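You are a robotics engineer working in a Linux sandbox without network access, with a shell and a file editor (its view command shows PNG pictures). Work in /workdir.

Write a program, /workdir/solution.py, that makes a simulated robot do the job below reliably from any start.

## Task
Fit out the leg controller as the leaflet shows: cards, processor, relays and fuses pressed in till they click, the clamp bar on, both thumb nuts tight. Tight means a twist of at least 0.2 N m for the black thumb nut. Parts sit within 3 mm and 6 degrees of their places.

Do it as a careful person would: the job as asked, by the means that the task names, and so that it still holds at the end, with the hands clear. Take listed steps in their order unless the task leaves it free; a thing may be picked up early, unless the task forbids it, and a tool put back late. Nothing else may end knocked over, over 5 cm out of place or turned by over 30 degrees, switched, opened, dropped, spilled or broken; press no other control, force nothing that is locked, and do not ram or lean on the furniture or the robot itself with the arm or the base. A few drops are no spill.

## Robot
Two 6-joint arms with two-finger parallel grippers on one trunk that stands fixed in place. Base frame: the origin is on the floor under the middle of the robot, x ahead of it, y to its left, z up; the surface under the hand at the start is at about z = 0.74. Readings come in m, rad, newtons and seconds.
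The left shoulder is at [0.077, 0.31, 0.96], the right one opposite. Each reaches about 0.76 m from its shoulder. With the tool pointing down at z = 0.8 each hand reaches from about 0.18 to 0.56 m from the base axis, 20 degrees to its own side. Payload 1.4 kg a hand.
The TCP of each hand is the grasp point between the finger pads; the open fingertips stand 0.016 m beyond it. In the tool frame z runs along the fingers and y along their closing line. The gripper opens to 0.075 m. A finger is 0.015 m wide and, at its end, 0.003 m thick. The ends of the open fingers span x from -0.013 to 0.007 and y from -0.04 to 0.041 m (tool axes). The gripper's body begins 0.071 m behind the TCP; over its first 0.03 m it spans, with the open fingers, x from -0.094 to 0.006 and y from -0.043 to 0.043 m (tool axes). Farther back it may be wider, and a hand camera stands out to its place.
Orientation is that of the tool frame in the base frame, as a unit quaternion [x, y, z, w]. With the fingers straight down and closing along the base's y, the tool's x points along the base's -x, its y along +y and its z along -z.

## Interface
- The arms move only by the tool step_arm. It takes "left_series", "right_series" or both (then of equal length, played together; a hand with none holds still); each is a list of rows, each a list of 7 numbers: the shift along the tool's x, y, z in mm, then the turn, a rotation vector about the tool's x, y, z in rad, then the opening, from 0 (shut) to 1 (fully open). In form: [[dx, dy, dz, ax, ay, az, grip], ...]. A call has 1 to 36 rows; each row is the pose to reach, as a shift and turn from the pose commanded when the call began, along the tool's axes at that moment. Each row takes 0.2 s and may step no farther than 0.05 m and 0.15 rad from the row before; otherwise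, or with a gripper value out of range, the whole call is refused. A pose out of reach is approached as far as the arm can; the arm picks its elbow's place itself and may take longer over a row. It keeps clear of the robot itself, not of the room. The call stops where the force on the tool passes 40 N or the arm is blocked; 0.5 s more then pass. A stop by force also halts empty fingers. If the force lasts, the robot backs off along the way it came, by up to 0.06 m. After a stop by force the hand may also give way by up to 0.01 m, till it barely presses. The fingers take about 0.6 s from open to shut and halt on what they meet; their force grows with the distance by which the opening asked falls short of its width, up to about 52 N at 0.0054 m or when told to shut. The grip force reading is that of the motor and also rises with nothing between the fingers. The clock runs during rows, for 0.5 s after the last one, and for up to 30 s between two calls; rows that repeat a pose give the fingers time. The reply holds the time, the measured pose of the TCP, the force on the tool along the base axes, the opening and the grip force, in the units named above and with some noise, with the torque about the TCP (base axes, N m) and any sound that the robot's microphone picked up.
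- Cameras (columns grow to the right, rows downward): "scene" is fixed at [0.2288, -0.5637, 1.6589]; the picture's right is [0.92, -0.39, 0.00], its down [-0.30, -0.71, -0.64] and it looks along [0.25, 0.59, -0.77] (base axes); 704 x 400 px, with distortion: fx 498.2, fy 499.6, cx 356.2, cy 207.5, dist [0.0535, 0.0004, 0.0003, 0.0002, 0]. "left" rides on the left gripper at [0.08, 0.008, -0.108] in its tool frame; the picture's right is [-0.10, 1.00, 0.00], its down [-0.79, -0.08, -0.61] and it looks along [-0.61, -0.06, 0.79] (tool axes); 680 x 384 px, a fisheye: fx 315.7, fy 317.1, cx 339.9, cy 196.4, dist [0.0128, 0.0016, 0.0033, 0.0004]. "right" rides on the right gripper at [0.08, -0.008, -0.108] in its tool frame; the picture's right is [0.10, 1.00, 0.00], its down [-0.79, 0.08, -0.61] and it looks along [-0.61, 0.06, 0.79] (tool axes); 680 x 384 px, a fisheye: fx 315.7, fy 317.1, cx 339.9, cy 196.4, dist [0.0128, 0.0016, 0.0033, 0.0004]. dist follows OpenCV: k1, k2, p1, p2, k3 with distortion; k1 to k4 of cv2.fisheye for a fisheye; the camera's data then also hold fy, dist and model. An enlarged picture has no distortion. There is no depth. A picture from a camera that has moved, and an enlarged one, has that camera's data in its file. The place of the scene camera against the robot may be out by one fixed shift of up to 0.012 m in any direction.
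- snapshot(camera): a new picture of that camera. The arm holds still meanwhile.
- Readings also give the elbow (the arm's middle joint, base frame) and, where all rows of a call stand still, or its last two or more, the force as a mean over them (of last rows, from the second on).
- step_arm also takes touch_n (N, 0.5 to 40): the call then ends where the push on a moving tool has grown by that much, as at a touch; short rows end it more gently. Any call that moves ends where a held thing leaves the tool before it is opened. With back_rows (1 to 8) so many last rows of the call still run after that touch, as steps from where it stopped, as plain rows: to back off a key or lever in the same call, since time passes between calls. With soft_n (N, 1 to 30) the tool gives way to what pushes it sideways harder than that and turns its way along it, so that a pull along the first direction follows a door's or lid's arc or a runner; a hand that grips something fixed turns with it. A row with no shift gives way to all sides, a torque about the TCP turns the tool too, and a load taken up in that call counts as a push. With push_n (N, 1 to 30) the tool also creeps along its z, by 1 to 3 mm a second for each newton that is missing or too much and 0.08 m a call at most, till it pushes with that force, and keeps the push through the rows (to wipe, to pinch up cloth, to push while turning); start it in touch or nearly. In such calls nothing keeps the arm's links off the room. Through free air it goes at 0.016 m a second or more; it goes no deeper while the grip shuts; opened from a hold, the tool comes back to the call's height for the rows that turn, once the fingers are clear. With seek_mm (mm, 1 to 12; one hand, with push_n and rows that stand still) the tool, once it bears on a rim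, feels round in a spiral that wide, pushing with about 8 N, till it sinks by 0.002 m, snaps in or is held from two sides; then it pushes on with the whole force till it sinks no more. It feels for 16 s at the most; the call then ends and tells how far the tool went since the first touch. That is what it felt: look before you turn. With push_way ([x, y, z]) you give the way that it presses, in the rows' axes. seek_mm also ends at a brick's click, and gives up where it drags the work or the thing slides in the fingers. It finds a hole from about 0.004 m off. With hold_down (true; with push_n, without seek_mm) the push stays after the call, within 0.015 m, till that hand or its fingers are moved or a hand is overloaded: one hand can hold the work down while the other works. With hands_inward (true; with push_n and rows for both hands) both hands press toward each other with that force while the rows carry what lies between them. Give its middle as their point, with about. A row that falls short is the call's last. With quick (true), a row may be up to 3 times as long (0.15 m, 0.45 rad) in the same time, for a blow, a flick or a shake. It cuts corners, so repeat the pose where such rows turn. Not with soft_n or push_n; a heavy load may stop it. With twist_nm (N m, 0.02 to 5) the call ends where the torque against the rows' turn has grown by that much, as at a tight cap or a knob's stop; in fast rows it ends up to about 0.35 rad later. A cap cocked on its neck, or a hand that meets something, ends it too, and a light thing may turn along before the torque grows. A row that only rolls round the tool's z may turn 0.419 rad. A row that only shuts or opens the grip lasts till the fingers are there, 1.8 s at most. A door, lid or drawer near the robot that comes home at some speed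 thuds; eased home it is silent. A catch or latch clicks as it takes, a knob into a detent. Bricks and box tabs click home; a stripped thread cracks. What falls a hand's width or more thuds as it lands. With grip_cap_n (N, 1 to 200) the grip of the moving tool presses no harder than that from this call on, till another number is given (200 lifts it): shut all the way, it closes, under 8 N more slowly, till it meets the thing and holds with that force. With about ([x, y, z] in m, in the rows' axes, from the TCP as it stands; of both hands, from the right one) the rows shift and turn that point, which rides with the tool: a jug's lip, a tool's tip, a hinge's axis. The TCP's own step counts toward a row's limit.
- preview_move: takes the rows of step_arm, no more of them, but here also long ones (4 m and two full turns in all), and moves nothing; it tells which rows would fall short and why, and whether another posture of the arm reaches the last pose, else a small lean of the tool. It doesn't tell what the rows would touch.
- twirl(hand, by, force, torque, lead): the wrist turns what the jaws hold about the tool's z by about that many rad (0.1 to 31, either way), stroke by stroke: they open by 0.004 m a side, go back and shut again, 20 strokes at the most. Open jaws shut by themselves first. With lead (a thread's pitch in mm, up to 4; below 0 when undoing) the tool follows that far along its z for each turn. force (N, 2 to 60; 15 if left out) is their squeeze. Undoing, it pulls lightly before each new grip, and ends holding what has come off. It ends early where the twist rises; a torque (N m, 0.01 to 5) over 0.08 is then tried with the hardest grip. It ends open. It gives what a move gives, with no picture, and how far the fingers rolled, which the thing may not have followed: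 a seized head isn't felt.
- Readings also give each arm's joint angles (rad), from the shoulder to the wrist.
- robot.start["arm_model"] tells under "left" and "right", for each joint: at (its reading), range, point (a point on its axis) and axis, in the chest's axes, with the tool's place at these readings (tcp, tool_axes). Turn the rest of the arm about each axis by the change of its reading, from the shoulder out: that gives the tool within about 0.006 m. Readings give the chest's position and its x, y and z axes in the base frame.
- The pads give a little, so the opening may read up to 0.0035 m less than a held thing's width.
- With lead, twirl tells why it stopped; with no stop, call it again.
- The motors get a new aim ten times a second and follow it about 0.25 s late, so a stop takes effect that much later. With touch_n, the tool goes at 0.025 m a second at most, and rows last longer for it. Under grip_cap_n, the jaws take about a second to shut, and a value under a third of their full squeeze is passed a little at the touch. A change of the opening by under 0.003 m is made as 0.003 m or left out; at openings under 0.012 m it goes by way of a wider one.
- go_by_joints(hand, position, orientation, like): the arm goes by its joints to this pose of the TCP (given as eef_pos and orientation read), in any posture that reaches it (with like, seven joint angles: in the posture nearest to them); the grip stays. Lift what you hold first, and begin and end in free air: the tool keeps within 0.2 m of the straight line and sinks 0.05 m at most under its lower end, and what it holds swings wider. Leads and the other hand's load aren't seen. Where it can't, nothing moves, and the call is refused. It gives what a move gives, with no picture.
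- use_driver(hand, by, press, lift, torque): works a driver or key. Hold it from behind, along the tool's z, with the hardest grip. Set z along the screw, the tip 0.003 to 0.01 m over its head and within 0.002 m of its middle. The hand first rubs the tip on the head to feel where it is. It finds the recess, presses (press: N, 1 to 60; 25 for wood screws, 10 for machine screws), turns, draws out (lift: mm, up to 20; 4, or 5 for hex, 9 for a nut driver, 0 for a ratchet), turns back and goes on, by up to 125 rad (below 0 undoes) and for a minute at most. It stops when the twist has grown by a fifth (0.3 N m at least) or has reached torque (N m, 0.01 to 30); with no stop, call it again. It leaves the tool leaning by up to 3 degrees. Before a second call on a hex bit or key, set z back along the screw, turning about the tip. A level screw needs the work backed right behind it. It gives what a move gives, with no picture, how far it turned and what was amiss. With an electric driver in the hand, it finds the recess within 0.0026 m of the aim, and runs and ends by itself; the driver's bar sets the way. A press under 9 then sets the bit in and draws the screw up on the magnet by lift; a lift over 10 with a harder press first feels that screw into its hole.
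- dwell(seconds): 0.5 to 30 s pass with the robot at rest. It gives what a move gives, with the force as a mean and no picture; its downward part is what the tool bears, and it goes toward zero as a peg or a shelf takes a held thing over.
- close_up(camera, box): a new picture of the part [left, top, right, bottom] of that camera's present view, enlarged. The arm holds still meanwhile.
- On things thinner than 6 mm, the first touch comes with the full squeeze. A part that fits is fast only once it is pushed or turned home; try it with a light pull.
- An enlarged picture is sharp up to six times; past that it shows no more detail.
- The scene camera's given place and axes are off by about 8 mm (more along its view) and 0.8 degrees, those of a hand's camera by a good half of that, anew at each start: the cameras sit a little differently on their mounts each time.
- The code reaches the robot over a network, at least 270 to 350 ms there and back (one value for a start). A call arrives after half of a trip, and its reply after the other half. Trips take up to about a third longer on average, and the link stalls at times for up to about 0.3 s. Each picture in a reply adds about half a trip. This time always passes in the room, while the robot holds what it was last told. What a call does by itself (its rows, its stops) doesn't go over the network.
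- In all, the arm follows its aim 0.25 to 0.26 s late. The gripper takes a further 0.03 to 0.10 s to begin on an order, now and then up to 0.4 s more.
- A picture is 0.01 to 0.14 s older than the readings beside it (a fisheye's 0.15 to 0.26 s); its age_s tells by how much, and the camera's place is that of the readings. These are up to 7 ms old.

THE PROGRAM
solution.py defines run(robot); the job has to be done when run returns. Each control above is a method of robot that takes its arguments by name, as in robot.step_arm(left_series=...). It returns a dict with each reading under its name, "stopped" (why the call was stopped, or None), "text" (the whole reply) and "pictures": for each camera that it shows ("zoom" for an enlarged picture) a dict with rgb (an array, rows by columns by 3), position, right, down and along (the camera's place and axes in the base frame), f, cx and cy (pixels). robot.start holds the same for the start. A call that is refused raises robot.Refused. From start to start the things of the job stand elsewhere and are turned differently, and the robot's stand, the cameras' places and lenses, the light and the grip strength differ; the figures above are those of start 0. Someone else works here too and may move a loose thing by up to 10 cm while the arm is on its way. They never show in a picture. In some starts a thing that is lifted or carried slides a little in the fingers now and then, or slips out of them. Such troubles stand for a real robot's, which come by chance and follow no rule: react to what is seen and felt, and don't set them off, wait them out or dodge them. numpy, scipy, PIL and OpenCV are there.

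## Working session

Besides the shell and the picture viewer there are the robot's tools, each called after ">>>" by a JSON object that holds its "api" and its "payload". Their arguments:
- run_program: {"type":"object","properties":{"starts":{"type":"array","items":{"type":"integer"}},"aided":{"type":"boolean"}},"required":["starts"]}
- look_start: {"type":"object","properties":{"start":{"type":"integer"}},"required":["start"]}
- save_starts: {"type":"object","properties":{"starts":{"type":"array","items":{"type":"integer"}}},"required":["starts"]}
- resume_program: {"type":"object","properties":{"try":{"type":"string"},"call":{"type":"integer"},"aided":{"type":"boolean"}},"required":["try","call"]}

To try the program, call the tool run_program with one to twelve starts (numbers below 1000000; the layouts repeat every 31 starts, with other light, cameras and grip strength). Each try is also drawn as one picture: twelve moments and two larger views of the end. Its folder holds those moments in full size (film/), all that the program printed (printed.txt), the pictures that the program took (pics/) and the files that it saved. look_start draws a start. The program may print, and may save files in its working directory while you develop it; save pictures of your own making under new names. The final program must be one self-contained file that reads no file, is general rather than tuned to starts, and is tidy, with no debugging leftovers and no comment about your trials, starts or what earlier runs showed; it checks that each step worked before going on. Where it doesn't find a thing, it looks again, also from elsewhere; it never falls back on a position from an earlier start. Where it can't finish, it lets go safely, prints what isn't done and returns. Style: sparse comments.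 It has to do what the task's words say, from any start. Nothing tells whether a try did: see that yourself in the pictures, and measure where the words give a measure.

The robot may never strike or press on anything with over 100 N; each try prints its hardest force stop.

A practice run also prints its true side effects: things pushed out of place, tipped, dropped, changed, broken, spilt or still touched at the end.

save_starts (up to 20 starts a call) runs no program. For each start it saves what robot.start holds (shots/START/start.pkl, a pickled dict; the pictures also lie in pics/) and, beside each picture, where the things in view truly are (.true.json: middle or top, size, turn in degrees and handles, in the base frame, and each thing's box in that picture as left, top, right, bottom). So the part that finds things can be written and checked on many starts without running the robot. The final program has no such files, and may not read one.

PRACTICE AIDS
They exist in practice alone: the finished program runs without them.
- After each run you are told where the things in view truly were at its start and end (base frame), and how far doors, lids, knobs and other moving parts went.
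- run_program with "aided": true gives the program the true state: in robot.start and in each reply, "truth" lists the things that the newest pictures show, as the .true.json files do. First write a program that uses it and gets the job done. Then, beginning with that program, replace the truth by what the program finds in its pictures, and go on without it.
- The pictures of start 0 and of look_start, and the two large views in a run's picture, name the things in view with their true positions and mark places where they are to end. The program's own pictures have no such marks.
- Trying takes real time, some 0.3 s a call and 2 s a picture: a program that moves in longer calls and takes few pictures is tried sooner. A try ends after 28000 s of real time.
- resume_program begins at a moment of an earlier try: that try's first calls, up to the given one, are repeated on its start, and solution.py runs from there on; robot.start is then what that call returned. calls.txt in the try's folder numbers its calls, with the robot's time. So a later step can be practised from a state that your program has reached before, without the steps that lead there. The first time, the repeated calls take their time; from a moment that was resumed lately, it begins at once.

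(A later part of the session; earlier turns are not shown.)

```bash
cd /workdir && grep -n "#" solution.py; sed -n 1,40p solution.py; sed -n 2960,3080p solution.py
```

```text
101:# ---------------------------------------------------------------- kinematics
165:# ---------------------------------------------------------------- solid models
310:# ---------------------------------------------------------------- the things
313:          (-46, -71, 22.4), (-56, -91, 22.8)]    # z, x of the swept edge, thickness
446:CONTACT_HEIGHT = 5.4    # how high a part stands when it meets its contacts
523:# ---------------------------------------------------------------- pictures and pose fitting
817:# ---------------------------------------------------------------- recognising a part
985:# ---------------------------------------------------------------- the arms
992:JOINT_STIFFNESS = np.array([80, 80, 80, 10, 10, 10]) * 1000.0    # N mm / rad
1360:# ---------------------------------------------------------------- room to move
1539:# ---------------------------------------------------------------- what lies where
1572:        self.misses = 0    # views in a row that did not show the chassis in its known place
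1840:# ---------------------------------------------------------------- grasps, and the way from hand to hand
1843:RELEASE = 4.0    # how far each finger opens to let go
1846:FREE_TWIST, NUT_TWIST = 0.13, 0.36    # N m, the wrist's friction included
2206:        if self.kind is BARS:    # fingers that lean across it reach farther
2214:# ---------------------------------------------------------------- getting about, and looking round
2418:# ---------------------------------------------------------------- taking, handing on and letting go
2721:# ---------------------------------------------------------------- the job
"""Fits out the leg controller: cards, processor, relays, fuses, clamp bar and thumb nuts, in that order.

Solid models of all things are fitted to the hand cameras' pictures; the chassis serves as the mark that corrects
the arms' errors. Lengths are in mm throughout; poses are 4 x 4 matrices.
"""

import copy
import functools
import itertools
import math

import cv2
import numpy as np
from scipy.spatial.transform import Rotation

DEG = math.pi / 180
EX, EY, EZ = np.eye(3)


def unit(v):
    v = np.asarray(v, float)
    return v / (np.linalg.norm(v, axis=-1, keepdims=True) + 1e-12)


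def norm(v):
    return float(np.linalg.norm(v))


def rot(w):
    return cv2.Rodrigues(np.asarray(w, float))[0]


def rotvec(R):
    return Rotation.from_matrix(R).as_rotvec()


def angle(Ra, Rb):
    return math.acos(max(-1.0, min(1.0, (float((Ra * Rb).sum()) - 1) / 2)))


        self.park(self.other(arm))
        self.go(arm, poses(40)[0], NUT_WIDTH + 18)
        rise = first_rise = self.nut_height(part, seat, arm)
        arm.glide(poses(15)[0], 9, 4, within=2.5, tries=1)
        down = tight = slipped = False
        for k in range(int((first_rise + 4) / drop) + 4):
            if k % 3 == 0 or slipped:
                rise = self.nut_height(part, seat, arm)
            if not arm.glide(poses()[0], 8, 3, within=1.5):
                raise Trouble('the fingers did not get round the thumb nut')
            aims = [arm.command(T) for T in poses()]
            if down or k * drop > first_rise + 2:
                twists = self.wrench(arm, aims[1:] + aims[-1:] * 2)
                down = twists[-2:].sum() > 2 * FREE_TWIST
                tight = (twists > NUT_TWIST).sum() == 2 and twists[1:].min() > FREE_TWIST
            else:
                arm.grip(0, cap=25)
                down = bool(arm.send(aims + aims[-1:] * 2)) or arm.twist > FREE_TWIST
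            slipped = arm.gap < NUT_WIDTH - 4
            down |= slipped
            arm.relax()
            if slipped:
                self.withdraw(arm, EZ, 20)
            arm.grip(NUT_WIDTH + 18)
            if tight:
                break
            rise -= drop * (not down)
            turn = int(np.argmin([angle(T[:3, :3], arm.aim[:3, :3]) for T in aims]))
            back = [arm.command(T) for T in poses(20 * slipped)[turn::-1]]
            arm.play(back + back[-1:])
        self.withdraw(arm, EZ, 30)
        return tight and self.nut_height(part, seat, arm) < 2.8

    def finish(self, part, seats):
        """Bring home a part that has been left standing in one of the seats; gives whether it is home now."""
        kind = part.kind
        for seat in seats:
            if self.stands_in(part, seat):
                if kind is BARS:
                    home = np.abs(apply(self.to_seat(part, seat), [(x, 0, 0) for x, _ in POSTS])[:, 2]).max() < 5.5
                elif kind is NUTS:
                    home = self.tighten(part, seat)
                else:
                    home = self.push_home(part, seat)
                    if not home:
                        self.inspect(part)
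                        home = norm(self.to_seat(part, seat)[:3, 3]) < 1.5
                part.seat = seat if home else None
        return part.seat is not None

    def fit(self, kind):
        """Put one part of that kind in its place."""
        seats = self.free_seats(kind)
        part = next((arm.part for arm in self.arms if arm.part), None) or self.choose(kind)
        if not part.arm:
            if self.finish(part, seats):
                return
            self.fetch(part, seats)
        seat = self.bring(part, seats)
        self.hover(part, seat)
        clicked = {BARS: self.lay_bar, NUTS: self.start_nut}.get(kind, self.plug_in)(part, seat)
        if clicked:
            part.seat = seat
        self.let_go(part.arm, part.width)
        if not clicked:
            self.inspect(part)
            if not self.finish(part, seats):
                raise Trouble(f'the {kind.name} is not home')

    def regain(self, trouble, start_over):
        """Bring the hands into free air and find out how things stand."""
        for arm in self.arms:
            arm.relax()
            if not arm.part and arm.opening < arm.gap - 1:
                arm.grip(arm.gap + 2 * RELEASE)
        self.part_hands()
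        for arm in self.arms:
            self.rise(arm, self.heights(), 12, arm.gap)
        if isinstance(trouble, Shifted):
            self.find_chassis()
        if isinstance(trouble, Lost):
            self.search_near(trouble.point, 110)
        for part in [arm.part for arm in self.arms if arm.part]:
            if start_over or isinstance(trouble, Awkward):
                self.failed[part.kind].append((part.arm.hand, inv(part.held)))
                self.set_down(part)
            else:
                self.check_hold(part)

    def clear_away(self):
        """Lay down whatever is still held, and draw both hands back."""
        for arm in self.arms:
            if arm.part:
                self.set_down(arm.part)
        for arm in self.arms:
            self.park(arm)

    def persist(self, action, *args):
        """Do a step, and try again after whatever goes wrong; gives whether it is done."""
        for attempt in range(18):
            try:
                if self.trouble:
                    self.regain(self.trouble, attempt % 5 == 4)
                    self.trouble = None
                action(*args)
                return True
            except Exception as error:
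                self.trouble = error
        print('Giving up:', self.trouble)
        return False


def run(robot):
    fitter = Fitter(robot)
    left = [kind for kind in KINDS for _ in kind.seats]
    if fitter.persist(fitter.ready) and fitter.persist(fitter.survey):
        fitter.persist(fitter.slide_chassis)
        while left and fitter.persist(fitter.fit, left[0]):
            left.pop(0)
    fitter.persist(fitter.clear_away)
    print('Not done: ' + ', '.join(kind.name for kind in left) if left else 'The leg controller is fitted out.')
```

>>> {"api": "run_program", "payload": {"starts": [168,170,171,172,173,174,176,177,178,179,180,181]}}

```text
start 168: the program ran to its end; ended at 2924 s after 1341 calls; force stops 0; side effects: none; picture: runs/074_start168/film.png
truly, at the start (base frame, m): leg controller chassis middle [0.512, 0.044, 0.785], turned -99.0 degrees; orange clamp bar middle [0.535, 0.331, 0.763], turned -91.0 degrees; purple motor card middle [0.47, 0.414, 0.775], turned -91.0 degrees; purple motor card middle [0.469, 0.358, 0.775], turned -91.0 degrees; purple motor card middle [0.468, 0.302, 0.775], turned -91.0 degrees; purple motor card middle [0.438, 0.224, 0.758], turned 62.0 degrees; yellow blade fuse middle [0.412, -0.168, 0.744], turned 88.0 degrees; green blade fuse middle [0.555, -0.2, 0.755], turned -85.0 degrees; orange blade fuse middle [0.596, -0.215, 0.755], turned -168.0 degrees; red blade fuse middle [0.5, -0.236, 0.755], turned -74.0 degrees; blue power relay middle [0.417, -0.134, 0.755], turned -178.0 degrees; blue power relay middle [0.539, -0.27, 0.762], turned 156.0 degrees; red processor module middle [0.555, -0.158, 0.764], turned -90.0 degrees; black thumb nut middle [0.643, 0.383, 0.747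], turned 130.0 degrees; black thumb nut middle [0.583, 0.257, 0.758], turned -22.0 degrees; motor card board middle [0.527, 0.331, 0.753], turned -91.0 degrees
truly, at the end (base frame, m): leg controller chassis middle [0.511, 0.044, 0.785], turned -100.0 degrees; orange clamp bar middle [0.552, 0.038, 0.814], turned 80.0 degrees; purple motor card middle [0.555, 0.052, 0.787], turned -100.0 degrees; purple motor card middle [0.549, 0.017, 0.787], turned -100.0 degrees; purple motor card middle [0.561, 0.088, 0.787], turned -100.0 degrees; purple motor card middle [0.543, -0.019, 0.787], turned -100.0 degrees; yellow blade fuse middle [0.49, 0.151, 0.78], turned -100.0 degrees; green blade fuse middle [0.486, 0.125, 0.78], turned -100.0 degrees; orange blade fuse middle [0.481, 0.1, 0.78], turned -100.0 degrees; red blade fuse middle [0.477, 0.074, 0.78], turned 80.0 degrees; blue power relay middle [0.456, -0.048, 0.781], turned 80.0 degrees; blue power relay middle [0.463, -0.011, 0.781], turned -100.0 degrees; red processor module middle [0.47, 0.033, 0.776], turned -100.0 degrees; black thumb nut middle [0.536, -0.062, 0.825], turned 55.0 degrees; black thumb nut middle [0.569, 0.136, 0.825], turned -14.0 degrees; motor card board middle [0.526, 0.331, 0.753], turned -91.0 degrees
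The leg controller is fitted out.

start 170: the program ran to its end; ended at 2459 s after 1074 calls; force stops 0; side effects: none; picture: runs/074_start170/film.png
truly, at the start (base frame, m): leg controller chassis middle [0.494, -0.058, 0.785], turned -152.0 degrees; orange clamp bar middle [0.543, 0.228, 0.763], turned -91.0 degrees; purple motor card middle [0.48, 0.311, 0.775], turned -91.0 degrees; purple motor card middle [0.478, 0.255, 0.775], turned -91.0 degrees; purple motor card middle [0.477, 0.199, 0.775], turned -91.0 degrees; purple motor card middle [0.442, 0.094, 0.752], turned -116.0 degrees; yellow blade fuse middle [0.648, -0.302, 0.744], turned -8.0 degrees; green blade fuse middle [0.466, -0.28, 0.755], turned -13.0 degrees; orange blade fuse middle [0.604, -0.437, 0.755], turned -45.0 degrees; red blade fuse middle [0.525, -0.318, 0.755], turned -85.0 degrees; blue power relay middle [0.555, -0.501, 0.757], turned -92.0 degrees; blue power relay middle [0.467, -0.444, 0.762], turned -58.0 degrees; red processor module middle [0.555, -0.258, 0.764], turned -90.0 degrees; black thumb nut middle [0.458, 0.349, 0.758], turned -66.0 degrees; black thumb nut middle [0.597, 0.134, 0.758], turned -37.0 degrees; motor card board middle [0.535, 0.229, 0.753], turned -91.0 degrees
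truly, at the end (base frame, m): leg controller chassis middle [0.494, -0.058, 0.785], turned -152.0 degrees; orange clamp bar middle [0.543, 0.228, 0.763], turned -91.0 degrees; purple motor card middle [0.495, -0.104, 0.787], turned -152.0 degrees; purple motor card middle [0.527, -0.087, 0.788], turned -152.0 degrees; purple motor card middle [0.464, -0.121, 0.787], turned -152.0 degrees; purple motor card middle [0.559, -0.07, 0.787], turned -152.0 degrees; yellow blade fuse middle [0.663, -0.306, 0.744], turned -8.0 degrees; green blade fuse middle [0.542, 0.012, 0.78], turned -152.0 degrees; orange blade fuse middle [0.519, 0.0, 0.78], turned -152.0 degrees; red blade fuse middle [0.496, -0.012, 0.78], turned -152.0 degrees; blue power relay middle [0.388, -0.072, 0.781], turned 28.0 degrees; blue power relay middle [0.421, -0.053, 0.782], turned -152.0 degrees; red processor module middle [0.46, -0.033, 0.776], turned -152.0 degrees; black thumb nut middle [0.457, 0.349, 0.758], turned -66.0 degrees; black thumb nut middle [0.597, 0.134, 0.758], turned -37.0 degrees; fuse and relay board middle [0.524, -0.33, 0.753], turned -89.0 degrees
Giving up: the fingers did not get round the yellow fuse
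Not done: yellow fuse, clamp bar, thumb nut, thumb nut

start 171: the program ran to its end; ended at 2594 s after 1194 calls; force stops 0; side effects: none; picture: runs/074_start171/film.png
truly, at the start (base frame, m): leg controller chassis middle [0.519, 0.157, 0.785], turned -87.0 degrees; orange clamp bar middle [0.523, 0.433, 0.763], turned -88.0 degrees; purple motor card middle [0.455, 0.512, 0.775], turned -88.0 degrees; purple motor card middle [0.457, 0.456, 0.775], turned -88.0 degrees; purple motor card middle [0.458, 0.4, 0.775], turned -88.0 degrees; purple motor card middle [0.46, 0.345, 0.775], turned -88.0 degrees; yellow blade fuse middle [0.46, -0.182, 0.755], turned 49.0 degrees; green blade fuse middle [0.505, -0.057, 0.755], turned 49.0 degrees; orange blade fuse middle [0.508, -0.225, 0.755], turned 150.0 degrees; red blade fuse middle [0.5, -0.112, 0.755], turned -115.0 degrees; blue power relay middle [0.386, -0.115, 0.754], turned -147.0 degrees; blue power relay middle [0.602, -0.157, 0.762], turned 62.0 degrees; red processor module middle [0.554, -0.016, 0.763], turned 30.0 degrees; black thumb nut middle [0.572, 0.464, 0.758], turned -88.0 degrees; black thumb nut middle [0.573, 0.394, 0.758], turned -147.0 degrees; motor card board middle [0.515, 0.433, 0.753], turned -88.0 degrees
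truly, at the end (base frame, m): leg controller chassis middle [0.519, 0.157, 0.785], turned -88.0 degrees; orange clamp bar middle [0.561, 0.158, 0.814], turned 92.0 degrees; purple motor card middle [0.562, 0.138, 0.787], turned -88.0 degrees; purple motor card middle [0.56, 0.174, 0.787], turned -88.0 degrees; purple motor card middle [0.564, 0.102, 0.787], turned -88.0 degrees; purple motor card middle [0.559, 0.21, 0.787], turned -88.0 degrees; yellow blade fuse middle [0.477, 0.257, 0.78], turned -88.0 degrees; green blade fuse middle [0.478, 0.231, 0.78], turned 92.0 degrees; orange blade fuse middle [0.479, 0.205, 0.78], turned -88.0 degrees; red blade fuse middle [0.481, 0.179, 0.78], turned -88.0 degrees; blue power relay middle [0.486, 0.055, 0.781], turned -88.0 degrees; blue power relay middle [0.484, 0.093, 0.781], turned -88.0 degrees; red processor module middle [0.482, 0.137, 0.776], turned -88.0 degrees; black thumb nut middle [0.557, 0.258, 0.825], turned -156.0 degrees; black thumb nut middle [0.566, 0.058, 0.825], turned 135.0 degrees; motor card board middle [0.515, 0.433, 0.753], turned -88.0 degrees
The leg controller is fitted out.

start 172: the program ran to its end; ended at 2578 s after 1118 calls; force stops 0; side effects: none; picture: runs/074_start172/film.png
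truly, at the start (base frame, m): leg controller chassis middle [0.476, 0.055, 0.785], turned -92.0 degrees; orange clamp bar middle [0.538, 0.33, 0.763], turned -90.0 degrees; purple motor card middle [0.472, 0.412, 0.775], turned -90.0 degrees; purple motor card middle [0.472, 0.356, 0.775], turned -90.0 degrees; purple motor card middle [0.472, 0.3, 0.775], turned -90.0 degrees; purple motor card middle [0.472, 0.244, 0.775], turned -90.0 degrees; yellow blade fuse middle [0.581, -0.208, 0.755], turned -38.0 degrees; green blade fuse middle [0.476, -0.115, 0.755], turned 1.0 degrees; orange blade fuse middle [0.417, -0.229, 0.75], turned -173.0 degrees; red blade fuse middle [0.512, -0.205, 0.755], turned -4.0 degrees; blue power relay middle [0.4, -0.296, 0.751], turned 12.0 degrees; blue power relay middle [0.494, -0.344, 0.762], turned -76.0 degrees; red processor module middle [0.533, -0.084, 0.753], turned -84.0 degrees; black thumb nut middle [0.644, 0.258, 0.747], turned 159.0 degrees; black thumb nut middle [0.471, 0.464, 0.752], turned -172.0 degrees; motor card board middle [0.53, 0.33, 0.753], turned -90.0 degrees
truly, at the end (base frame, m): leg controller chassis middle [0.475, 0.054, 0.785], turned -93.0 degrees; orange clamp bar middle [0.517, 0.052, 0.814], turned -93.0 degrees; purple motor card middle [0.517, 0.068, 0.787], turned -93.0 degrees; purple motor card middle [0.516, 0.032, 0.787], turned -93.0 degrees; purple motor card middle [0.519, 0.104, 0.787], turned -93.0 degrees; purple motor card middle [0.514, -0.004, 0.787], turned -93.0 degrees; yellow blade fuse middle [0.442, 0.158, 0.78], turned 87.0 degrees; green blade fuse middle [0.441, 0.132, 0.78], turned -93.0 degrees; orange blade fuse middle [0.439, 0.106, 0.78], turned -93.0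 degrees; red blade fuse middle [0.438, 0.08, 0.78], turned -93.0 degrees; blue power relay middle [0.432, -0.044, 0.781], turned -93.0 degrees; blue power relay middle [0.434, -0.006, 0.781], turned 87.0 degrees; red processor module middle [0.436, 0.038, 0.776], turned -93.0 degrees; black thumb nut middle [0.512, -0.047, 0.825], turned 59.0 degrees; black thumb nut middle [0.522, 0.152, 0.825], turned 12.0 degrees; motor card board middle [0.53, 0.33, 0.753], turned -90.0 degrees
The leg controller is fitted out.

start 173: the program ran to its end; ended at 2492 s after 1106 calls; force stops 0; side effects: none; picture: runs/074_start173/film.png
truly, at the start (base frame, m): leg controller chassis middle [0.52, 0.05, 0.785], turned -90.0 degrees; orange clamp bar middle [0.538, 0.33, 0.763], turned -90.0 degrees; purple motor card middle [0.472, 0.411, 0.775], turned -90.0 degrees; purple motor card middle [0.472, 0.355, 0.775], turned -90.0 degrees; purple motor card middle [0.472, 0.299, 0.775], turned -90.0 degrees; purple motor card middle [0.49, 0.206, 0.754], turned -81.0 degrees; yellow blade fuse middle [0.526, -0.346, 0.755], turned -5.0 degrees; green blade fuse middle [0.44, -0.111, 0.755], turned 158.0 degrees; orange blade fuse middle [0.606, -0.226, 0.755], turned 12.0 degrees; red blade fuse middle [0.435, -0.178, 0.755], turned 118.0 degrees; blue power relay middle [0.589, -0.345, 0.762], turned -83.0 degrees; blue power relay middle [0.564, -0.277, 0.762], turned 1.0 degrees; red processor module middle [0.491, -0.088, 0.753], turned 80.0 degrees; black thumb nut middle [0.42, 0.449, 0.749], turned 160.0 degrees; black thumb nut middle [0.592, 0.247, 0.758], turned -105.0 degrees; fuse and relay board middle [0.53, -0.23, 0.753], turned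 -90.0 degrees
truly, at the end (base frame, m): leg controller chassis middle [0.521, 0.05, 0.785], turned -90.0 degrees; orange clamp bar middle [0.563, 0.05, 0.814], turned 90.0 degrees; purple motor card middle [0.562, 0.065, 0.787], turned -90.0 degrees; purple motor card middle [0.562, 0.029, 0.787], turned -90.0 degrees; purple motor card middle [0.562, 0.101, 0.787], turned -90.0 degrees; purple motor card middle [0.563, -0.007, 0.787], turned -90.0 degrees; yellow blade fuse middle [0.482, 0.152, 0.78], turned -90.0 degrees; green blade fuse middle [0.482, 0.126, 0.78], turned -90.0 degrees; orange blade fuse middle [0.482, 0.1, 0.78], turned 90.0 degrees; red blade fuse middle [0.483, 0.074, 0.78], turned 90.0 degrees; blue power relay middle [0.483, -0.012, 0.781], turned -90.0 degrees; blue power relay middle [0.483, -0.05, 0.781], turned -90.0 degrees; red processor module middle [0.482, 0.032, 0.776], turned -90.0 degrees; black thumb nut middle [0.563, -0.05, 0.825], turned 119.0 degrees; black thumb nut middle [0.563, 0.15, 0.825], turned -162.0 degrees; motor card board middle [0.53, 0.33, 0.753], turned -90.0 degrees
The leg controller is fitted out.

start 174: the program ran to its end; ended at 2898 s after 1278 calls; force stops 0; side effects: none; picture: runs/074_start174/film.png
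truly, at the start (base frame, m): leg controller chassis middle [0.474, -0.055, 0.785], turned -85.0 degrees; orange clamp bar middle [0.538, 0.231, 0.763], turned -84.0 degrees; purple motor card middle [0.464, 0.305, 0.775], turned -84.0 degrees; purple motor card middle [0.47, 0.249, 0.775], turned -84.0 degrees; purple motor card middle [0.476, 0.193, 0.775], turned -84.0 degrees; purple motor card middle [0.418, 0.139, 0.751], turned 168.0 degrees; yellow blade fuse middle [0.41, -0.318, 0.756], turned 167.0 degrees; green blade fuse middle [0.468, -0.246, 0.768], turned -90.0 degrees; orange blade fuse middle [0.555, -0.443, 0.755], turned -169.0 degrees; red blade fuse middle [0.53, -0.227, 0.755], turned -1.0 degrees; blue power relay middle [0.527, -0.49, 0.754], turned -55.0 degrees; blue power relay middle [0.481, -0.481, 0.751], turned -106.0 degrees; red processor module middle [0.527, -0.305, 0.765], turned -150.0 degrees; black thumb nut middle [0.601, 0.121, 0.758], turned 7.0 degrees; black thumb nut middle [0.6, 0.209, 0.758], turned -106.0 degrees; fuse and relay board middle [0.53, -0.33, 0.753], turned -90.0 degrees
truly, at the end (base frame, m): leg controller chassis middle [0.47, -0.056, 0.785], turned -86.0 degrees; orange clamp bar middle [0.512, -0.054, 0.814], turned -86.0 degrees; purple motor card middle [0.513, -0.074, 0.787], turned -86.0 degrees; purple motor card middle [0.511, -0.038, 0.787], turned -86.0 degrees; purple motor card middle [0.509, -0.002, 0.787], turned -86.0 degrees; purple motor card middle [0.516, -0.11, 0.787], turned -86.0 degrees; yellow blade fuse middle [0.426, 0.043, 0.78], turned -86.0 degrees; green blade fuse middle [0.427, 0.017, 0.78], turned -86.0 degrees; orange blade fuse middle [0.429, -0.009, 0.78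], turned 94.0 degrees; red blade fuse middle [0.431, -0.035, 0.78], turned -86.0 degrees; blue power relay middle [0.436, -0.121, 0.781], turned 94.0 degrees; blue power relay middle [0.439, -0.159, 0.781], turned -86.0 degrees; red processor module middle [0.433, -0.077, 0.776], turned -86.0 degrees; black thumb nut middle [0.506, 0.046, 0.825], turned 57.0 degrees; black thumb nut middle [0.519, -0.154, 0.825], turned 6.0 degrees; fuse and relay board middle [0.53, -0.33, 0.753], turned -90.0 degrees
The leg controller is fitted out.

start 176: the program ran to its end; ended at 2562 s after 1089 calls; force stops 0; side effects: none; picture: runs/074_start176/film.png
truly, at the start (base frame, m): leg controller chassis middle [0.496, 0.038, 0.785], turned 32.0 degrees; orange clamp bar middle [0.551, 0.323, 0.763], turned -97.0 degrees; purple motor card middle [0.496, 0.412, 0.775], turned -97.0 degrees; purple motor card middle [0.489, 0.357, 0.775], turned -97.0 degrees; purple motor card middle [0.482, 0.301, 0.775], turned -97.0 degrees; purple motor card middle [0.448, 0.199, 0.753], turned -81.0 degrees; yellow blade fuse middle [0.419, -0.318, 0.748], turned 177.0 degrees; green blade fuse middle [0.506, -0.132, 0.755], turned 24.0 degrees; orange blade fuse middle [0.589, -0.314, 0.755], turned 84.0 degrees; red blade fuse middle [0.469, -0.204, 0.768], turned -90.0 degrees; blue power relay middle [0.586, -0.211, 0.762], turned 46.0 degrees; blue power relay middle [0.541, -0.295, 0.769], turned 86.0 degrees; red processor module middle [0.555, -0.159, 0.764], turned -90.0 degrees; black thumb nut middle [0.614, 0.422, 0.758], turned 154.0 degrees; black thumb nut middle [0.594, 0.239, 0.758], turned -69.0 degrees; motor card board middle [0.543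, 0.324, 0.753], turned -97.0 degrees
truly, at the end (base frame, m): leg controller chassis middle [0.495, 0.038, 0.785], turned 32.0 degrees; orange clamp bar middle [0.473, 0.074, 0.814], turned 32.0 degrees; purple motor card middle [0.429, 0.047, 0.787], turned 32.0 degrees; purple motor card middle [0.49, 0.085, 0.787], turned 32.0 degrees; purple motor card middle [0.46, 0.065, 0.787], turned 32.0 degrees; purple motor card middle [0.521, 0.104, 0.787], turned 32.0 degrees; yellow blade fuse middle [0.429, -0.048, 0.78], turned 32.0 degrees; green blade fuse middle [0.451, -0.034, 0.78], turned -148.0 degrees; orange blade fuse middle [0.473, -0.02, 0.78], turned 32.0 degrees; red blade fuse middle [0.496, -0.007, 0.78], turned -148.0 degrees; blue power relay middle [0.6, 0.06, 0.781], turned -148.0 degrees; blue power relay middle [0.568, 0.039, 0.781], turned 32.0 degrees; red processor module middle [0.531, 0.016, 0.776], turned 32.0 degrees; black thumb nut middle [0.389, 0.02, 0.825], turned 177.0 degrees; black thumb nut middle [0.557, 0.127, 0.825], turned -130.0 degrees; motor card board middle [0.543, 0.324, 0.753], turned -97.0 degrees
The leg controller is fitted out.

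start 177: the program ran to its end; ended at 2805 s after 1233 calls; force stops 0; side effects: none; picture: runs/074_start177/film.png
truly, at the start (base frame, m): leg controller chassis middle [0.52, 0.05, 0.785], turned -90.0 degrees; orange clamp bar middle [0.538, 0.33, 0.763], turned -90.0 degrees; purple motor card middle [0.472, 0.411, 0.775], turned -90.0 degrees; purple motor card middle [0.472, 0.355, 0.775], turned -90.0 degrees; purple motor card middle [0.472, 0.299, 0.775], turned -90.0 degrees; purple motor card middle [0.459, 0.21, 0.756], turned 177.0 degrees; yellow blade fuse middle [0.5, -0.341, 0.755], turned -140.0 degrees; green blade fuse middle [0.495, -0.117, 0.755], turned -133.0 degrees; orange blade fuse middle [0.424, -0.12, 0.749], turned -178.0 degrees; red blade fuse middle [0.472, -0.189, 0.768], turned -88.0 degrees; blue power relay middle [0.536, -0.252, 0.762], turned 49.0 degrees; blue power relay middle [0.567, -0.377, 0.754], turned -79.0 degrees; red processor module middle [0.557, -0.142, 0.764], turned -88.0 degrees; black thumb nut middle [0.58, 0.324, 0.758], turned -171.0 degrees; black thumb nut middle [0.586, 0.224, 0.758], turned -39.0 degrees; motor card board middle [0.53, 0.33, 0.753], turned -90.0 degrees
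truly, at the end (base frame, m): leg controller chassis middle [0.506, 0.051, 0.785], turned -77.0 degrees; orange clamp bar middle [0.547, 0.06, 0.814], turned -77.0 degrees; purple motor card middle [0.536, 0.111, 0.787], turned -77.0 degrees; purple motor card middle [0.544, 0.076, 0.787], turned -77.0 degrees; purple motor card middle [0.552, 0.04, 0.787], turned -77.0 degrees; purple motor card middle [0.56, 0.005, 0.787], turned -77.0 degrees; yellow blade fuse middle [0.446, 0.142, 0.78], turned -77.0 degrees; green blade fuse middle [0.452, 0.116, 0.78], turned -77.0 degrees; orange blade fuse middle [0.458, 0.091, 0.78], turned -77.0 degrees; red blade fuse middle [0.464, 0.066, 0.78], turned -77.0 degrees; blue power relay middle [0.483, -0.018, 0.781], turned -77.0 degrees; blue power relay middle [0.492, -0.055, 0.782], turned -77.0 degrees; red processor module middle [0.474, 0.025, 0.776], turned -77.0 degrees; black thumb nut middle [0.525, 0.158, 0.825], turned 130.0 degrees; black thumb nut middle [0.57, -0.037, 0.825], turned -110.0 degrees; motor card board middle [0.53, 0.33, 0.753], turned -90.0 degrees
The leg controller is fitted out.

start 178: the program ran to its end; ended at 2983 s after 1339 calls; force stops 0; side effects: none; picture: runs/074_start178/film.png
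truly, at the start (base frame, m): leg controller chassis middle [0.515, -0.06, 0.785], turned -97.0 degrees; orange clamp bar middle [0.538, 0.23, 0.763], turned -90.0 degrees; purple motor card middle [0.472, 0.311, 0.775], turned -90.0 degrees; purple motor card middle [0.472, 0.255, 0.775], turned -90.0 degrees; purple motor card middle [0.483, 0.182, 0.761], turned -90.0 degrees; purple motor card middle [0.458, 0.094, 0.753], turned -75.0 degrees; yellow blade fuse middle [0.59, -0.315, 0.755], turned -122.0 degrees; green blade fuse middle [0.477, -0.327, 0.755], turned 89.0 degrees; orange blade fuse middle [0.422, -0.472, 0.744], turned -108.0 degrees; red blade fuse middle [0.43, -0.316, 0.755], turned 139.0 degrees; blue power relay middle [0.471, -0.39, 0.762], turned 1.0 degrees; blue power relay middle [0.558, -0.476, 0.751], turned 66.0 degrees; red processor module middle [0.511, -0.234, 0.762], turned -1.0 degrees; black thumb nut middle [0.648, 0.308, 0.747], turned -163.0 degrees; black thumb nut middle [0.592, 0.263, 0.758], turned -153.0 degrees; motor card board middle [0.53, 0.23, 0.753], turned -90.0 degrees
truly, at the end (base frame, m): leg controller chassis middle [0.515, -0.059, 0.785], turned -97.0 degrees; orange clamp bar middle [0.557, -0.063, 0.814], turned -97.0 degrees; purple motor card middle [0.558, -0.049, 0.787], turned -97.0 degrees; purple motor card middle [0.562, -0.013, 0.787], turned -97.0 degrees; purple motor card middle [0.55, -0.12, 0.787], turned -97.0 degrees; purple motor card middle [0.554, -0.084, 0.787], turned -97.0 degrees; yellow blade fuse middle [0.489, 0.047, 0.78], turned -97.0 degrees; green blade fuse middle [0.486, 0.021, 0.78], turned 83.0 degrees; orange blade fuse middle [0.483, -0.005, 0.78], turned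 83.0 degrees; red blade fuse middle [0.48, -0.031, 0.78], turned -97.0 degrees; blue power relay middle [0.465, -0.154, 0.781], turned -97.0 degrees; blue power relay middle [0.469, -0.116, 0.781], turned 83.0 degrees; red processor module middle [0.475, -0.072, 0.776], turned -97.0 degrees; black thumb nut middle [0.389, 0.436, 0.747], turned 38.0 degrees; black thumb nut middle [0.568, 0.035, 0.825], turned -167.0 degrees; fuse and relay board middle [0.53, -0.33, 0.753], turned -90.0 degrees
Giving up: the thumb nut is held awkwardly
Not done: thumb nut

start 179: the program ran to its end; ended at 2386 s after 1066 calls; force stops 0; side effects: none; picture: runs/074_start179/film.png
truly, at the start (base frame, m): leg controller chassis middle [0.491, 0.029, 0.785], turned 166.0 degrees; orange clamp bar middle [0.545, 0.33, 0.763], turned -87.0 degrees; purple motor card middle [0.476, 0.408, 0.775], turned -87.0 degrees; purple motor card middle [0.478, 0.352, 0.775], turned -87.0 degrees; purple motor card middle [0.481, 0.297, 0.775], turned -87.0 degrees; purple motor card middle [0.484, 0.241, 0.775], turned -87.0 degrees; yellow blade fuse middle [0.403, -0.341, 0.744], turned -154.0 degrees; green blade fuse middle [0.501, -0.169, 0.755], turned 167.0 degrees; orange blade fuse middle [0.568, -0.385, 0.744], turned -59.0 degrees; red blade fuse middle [0.468, -0.202, 0.768], turned -90.0 degrees; blue power relay middle [0.582, -0.261, 0.762], turned 126.0 degrees; blue power relay middle [0.59, -0.318, 0.762], turned -1.0 degrees; red processor module middle [0.555, -0.158, 0.764], turned -90.0 degrees; black thumb nut middle [0.595, 0.286, 0.758], turned 131.0 degrees; black thumb nut middle [0.62, 0.238, 0.758], turned 44.0 degrees; motor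 card board middle [0.537, 0.33, 0.753], turned -87.0 degrees
truly, at the end (base frame, m): leg controller chassis middle [0.491, 0.028, 0.785], turned 165.0 degrees; orange clamp bar middle [0.48, -0.013, 0.814], turned 165.0 degrees; purple motor card middle [0.53, -0.025, 0.787], turned 165.0 degrees; purple motor card middle [0.426, 0.002, 0.787], turned 165.0 degrees; purple motor card middle [0.46, -0.007, 0.787], turned 165.0 degrees; purple motor card middle [0.495, -0.016, 0.787], turned 165.0 degrees; yellow blade fuse middle [0.599, 0.04, 0.78], turned -15.0 degrees; green blade fuse middle [0.574, 0.046, 0.78], turned -15.0 degrees; orange blade fuse middle [0.549, 0.053, 0.78], turned -15.0 degrees; red blade fuse middle [0.524, 0.059, 0.78], turned -15.0 degrees; blue power relay middle [0.404, 0.091, 0.781], turned 165.0 degrees; blue power relay middle [0.44, 0.081, 0.781], turned -15.0 degrees; red processor module middle [0.483, 0.069, 0.777], turned 166.0 degrees; black thumb nut middle [0.383, 0.013, 0.825], turned 44.0 degrees; black thumb nut middle [0.577, -0.037, 0.825], turned -68.0 degrees; motor card board middle [0.538, 0.33, 0.753], turned -87.0 degrees
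The leg controller is fitted out.

start 180: the program ran to its end; ended at 2519 s after 1146 calls; force stops 0; side effects: none; picture: runs/074_start180/film.png
truly, at the start (base frame, m): leg controller chassis middle [0.497, 0.001, 0.785], turned -9.0 degrees; orange clamp bar middle [0.538, 0.28, 0.763], turned -90.0 degrees; purple motor card middle [0.472, 0.361, 0.775], turned -90.0 degrees; purple motor card middle [0.472, 0.305, 0.775], turned -90.0 degrees; purple motor card middle [0.472, 0.249, 0.775], turned -90.0 degrees; purple motor card middle [0.472, 0.193, 0.775], turned -90.0 degrees; yellow blade fuse middle [0.609, -0.25, 0.755], turned -86.0 degrees; green blade fuse middle [0.434, -0.265, 0.755], turned 118.0 degrees; orange blade fuse middle [0.605, -0.386, 0.755], turned 51.0 degrees; red blade fuse middle [0.434, -0.142, 0.751], turned 90.0 degrees; blue power relay middle [0.545, -0.398, 0.762], turned -81.0 degrees; blue power relay middle [0.497, -0.327, 0.762], turned 85.0 degrees; red processor module middle [0.511, -0.198, 0.763], turned -168.0 degrees; black thumb nut middle [0.451, 0.147, 0.752], turned 0.0 degrees; black thumb nut middle [0.475, 0.394, 0.758], turned 88.0 degrees; motor card board middle [0.53, 0.28, 0.753], turned -90.0 degrees
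truly, at the end (base frame, m): leg controller chassis middle [0.496, 0.003, 0.785], turned -8.0 degrees; orange clamp bar middle [0.502, 0.044, 0.814], turned -8.0 degrees; purple motor card middle [0.522, 0.041, 0.787], turned -8.0 degrees; purple motor card middle [0.558, 0.037, 0.787], turned -8.0 degrees; purple motor card middle [0.451, 0.051, 0.787], turned -8.0 degrees; purple motor card middle [0.486, 0.046, 0.787], turned -8.0 degrees; yellow blade fuse middle [0.39, -0.021, 0.78], turned 172.0 degrees; green blade fuse middle [0.416, -0.025, 0.78], turned 172.0 degrees; orange blade fuse middle [0.441, -0.028, 0.781], turned 172.0 degrees; red blade fuse middle [0.467, -0.032, 0.78], turned 172.0 degrees; blue power relay middle [0.552, -0.044, 0.781], turned -8.0 degrees; blue power relay middle [0.59, -0.049, 0.781], turned 172.0 degrees; red processor module middle [0.508, -0.038, 0.776], turned -8.0 degrees; black thumb nut middle [0.601, 0.03, 0.825], turned 9.0 degrees; black thumb nut middle [0.403, 0.058, 0.825], turned -61.0 degrees; fuse and relay board middle [0.53, -0.28, 0.753], turned -90.0 degrees
The leg controller is fitted out.

start 181: the program ran to its end; ended at 2513 s after 1147 calls; force stops 0; side effects: none; picture: runs/074_start181/film.png
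truly, at the start (base frame, m): leg controller chassis middle [0.52, 0.06, 0.785], turned -93.0 degrees; orange clamp bar middle [0.538, 0.33, 0.763], turned -90.0 degrees; purple motor card middle [0.472, 0.411, 0.775], turned -90.0 degrees; purple motor card middle [0.472, 0.355, 0.775], turned -90.0 degrees; purple motor card middle [0.472, 0.299, 0.775], turned -90.0 degrees; purple motor card middle [0.462, 0.208, 0.758], turned 90.0 degrees; yellow blade fuse middle [0.41, -0.218, 0.756], turned 178.0 degrees; green blade fuse middle [0.468, -0.146, 0.768], turned -90.0 degrees; orange blade fuse middle [0.572, -0.194, 0.755], turned 49.0 degrees; red blade fuse middle [0.483, -0.078, 0.744], turned 112.0 degrees; blue power relay middle [0.437, -0.33, 0.762], turned -179.0 degrees; blue power relay middle [0.574, -0.379, 0.751], turned -172.0 degrees; red processor module middle [0.555, -0.158, 0.764], turned -90.0 degrees; black thumb nut middle [0.594, 0.218, 0.758], turned -141.0 degrees; black thumb nut middle [0.609, 0.469, 0.753], turned -176.0 degrees; motor card board middle [0.53, 0.33, 0.753], turned -90.0 degrees
truly, at the end (base frame, m): leg controller chassis middle [0.519, 0.06, 0.785], turned -94.0 degrees; orange clamp bar middle [0.562, 0.057, 0.814], turned 86.0 degrees; purple motor card middle [0.562, 0.073, 0.787], turned -94.0 degrees; purple motor card middle [0.56, 0.037, 0.787], turned -94.0 degrees; purple motor card middle [0.564, 0.109, 0.787], turned -94.0 degrees; purple motor card middle [0.557, 0.001, 0.787], turned -94.0 degrees; yellow blade fuse middle [0.488, 0.164, 0.78], turned -94.0 degrees; green blade fuse middle [0.486, 0.138, 0.78], turned -94.0 degrees; orange blade fuse middle [0.485, 0.112, 0.78], turned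 86.0 degrees; red blade fuse middle [0.483, 0.086, 0.78], turned -94.0 degrees; blue power relay middle [0.477, 0.001, 0.781], turned -94.0 degrees; blue power relay middle [0.475, -0.037, 0.781], turned -94.0 degrees; red processor module middle [0.48, 0.045, 0.776], turned -94.0 degrees; black thumb nut middle [0.568, 0.157, 0.825], turned 170.0 degrees; black thumb nut middle [0.555, -0.042, 0.825], turned -85.0 degrees; motor card board middle [0.53, 0.33, 0.753], turned -90.0 degrees
The leg controller is fitted out.
```

View /workdir/runs/074_start170/film.png

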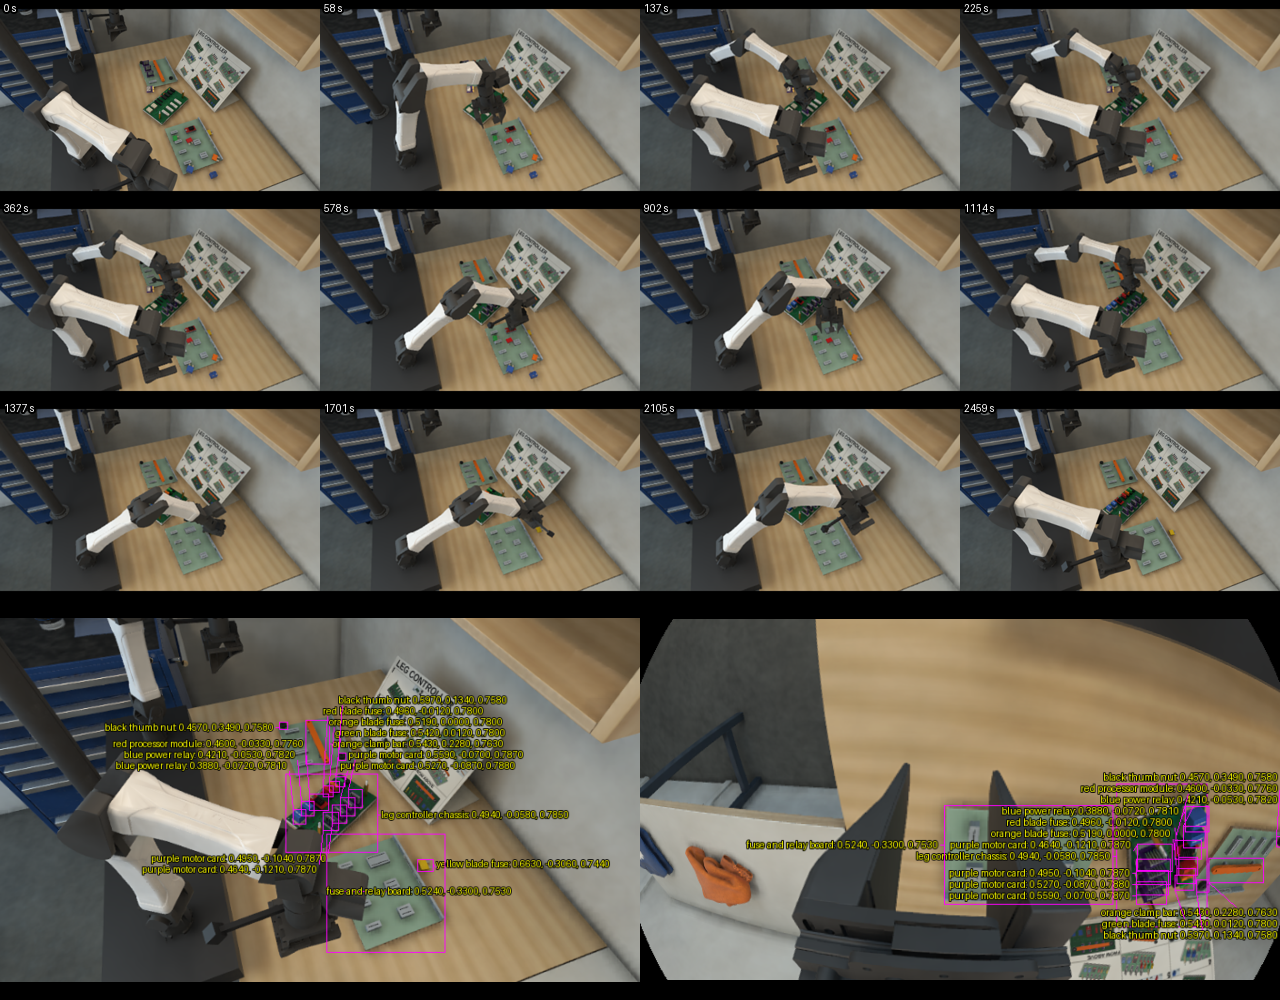

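View /workdir/runs/074_start178/film.png

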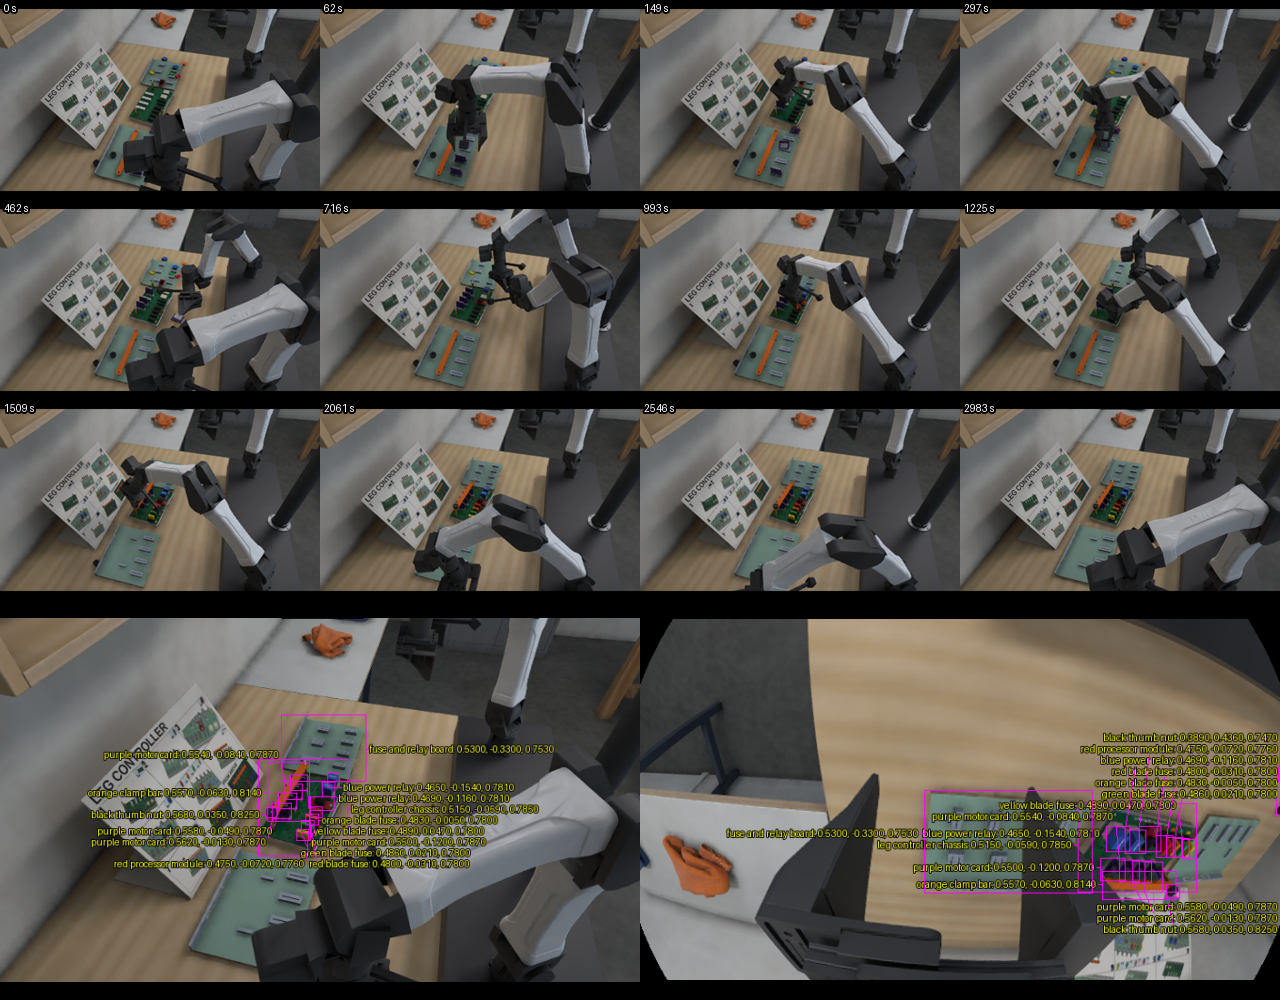

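```bash
cd /workdir; wc -l src/*; ls runs | grep -E "start(15|46|139|170|23|147|178)$"; tail -3 runs/074_start170/calls.txt | cut -c1-200; tail -3 runs/074_start178/calls.txt | cut -c1-200; cat dev/full.py; cat dev/sm; cat dev/lg
```

```text
   163 src/10_geom.py
   143 src/20_model.py
   134 src/25_things.py
    75 src/27_kinds.py
   292 src/30_vision.py
   166 src/35_search.py
   378 src/40_arm.py
   177 src/45_space.py
   303 src/50_world.py
   375 src/55_grasps.py
   206 src/60_moves.py
   313 src/65_hands.py
   361 src/70_job.py
     9 src/80_run.py
  3095 total
018_start46
054_start15
054_start23
067_start139
067_start147
074_start170
074_start178
1072 2450.5 s step_arm
1073 2453.3 s step_arm
1074 2458.8 s step_arm
1337 2977.4 s step_arm
1338 2980.1 s step_arm
1339 2982.9 s step_arm
def run(robot):
    robot = Rec(robot); REC.append(robot); t0 = _time.time()
    fitter = robot.F = Fitter(robot)
    left = [kind for kind in KINDS for _ in kind.seats]
    if fitter.persist(fitter.ready) and fitter.persist(fitter.survey):
        fitter.persist(fitter.slide_chassis)
        while left and fitter.persist(fitter.fit, left[0]):
            print('time', left.pop(0).name, round(_time.time() - t0), round(_time.process_time()))
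    fitter.persist(fitter.clear_away)
    print('END', [k.name for k in left])
#!/bin/bash
# dev/sm RUNNUMBER : troubles and milestones
for d in /workdir/runs/$1_start*; do echo "== ${d##*/}: $(grep ' time ' $d/dbg.txt | awk '{printf "%s ", $1}') $(grep ' time ' $d/dbg.txt | tail -1 | awk '{print $(NF-1)"s"}')"; grep -e TROUBLE -e END -e Giving -e 'Error' -e twists $d/dbg.txt | grep -v 'twists.*\[[^]]*$' | awk '!/twists/ || / 0\.[3-9]/' | sed 's/  */ /g' | cut -c1-150 | head -${2:-14}; done
#!/bin/bash
# dev/lg RUN [from [to]]
grep -v -e holder -e cand -e ' sight ' -e ' way ' -e anchored -e ' hold ' -e 'changed by as much' /workdir/runs/$1/dbg.txt | awk -v a=${2:-0} -v b=${3:-99999} '$1>=a && $1<=b' | sed 's/  */ /g' | cut -c1-${W:-170}
```

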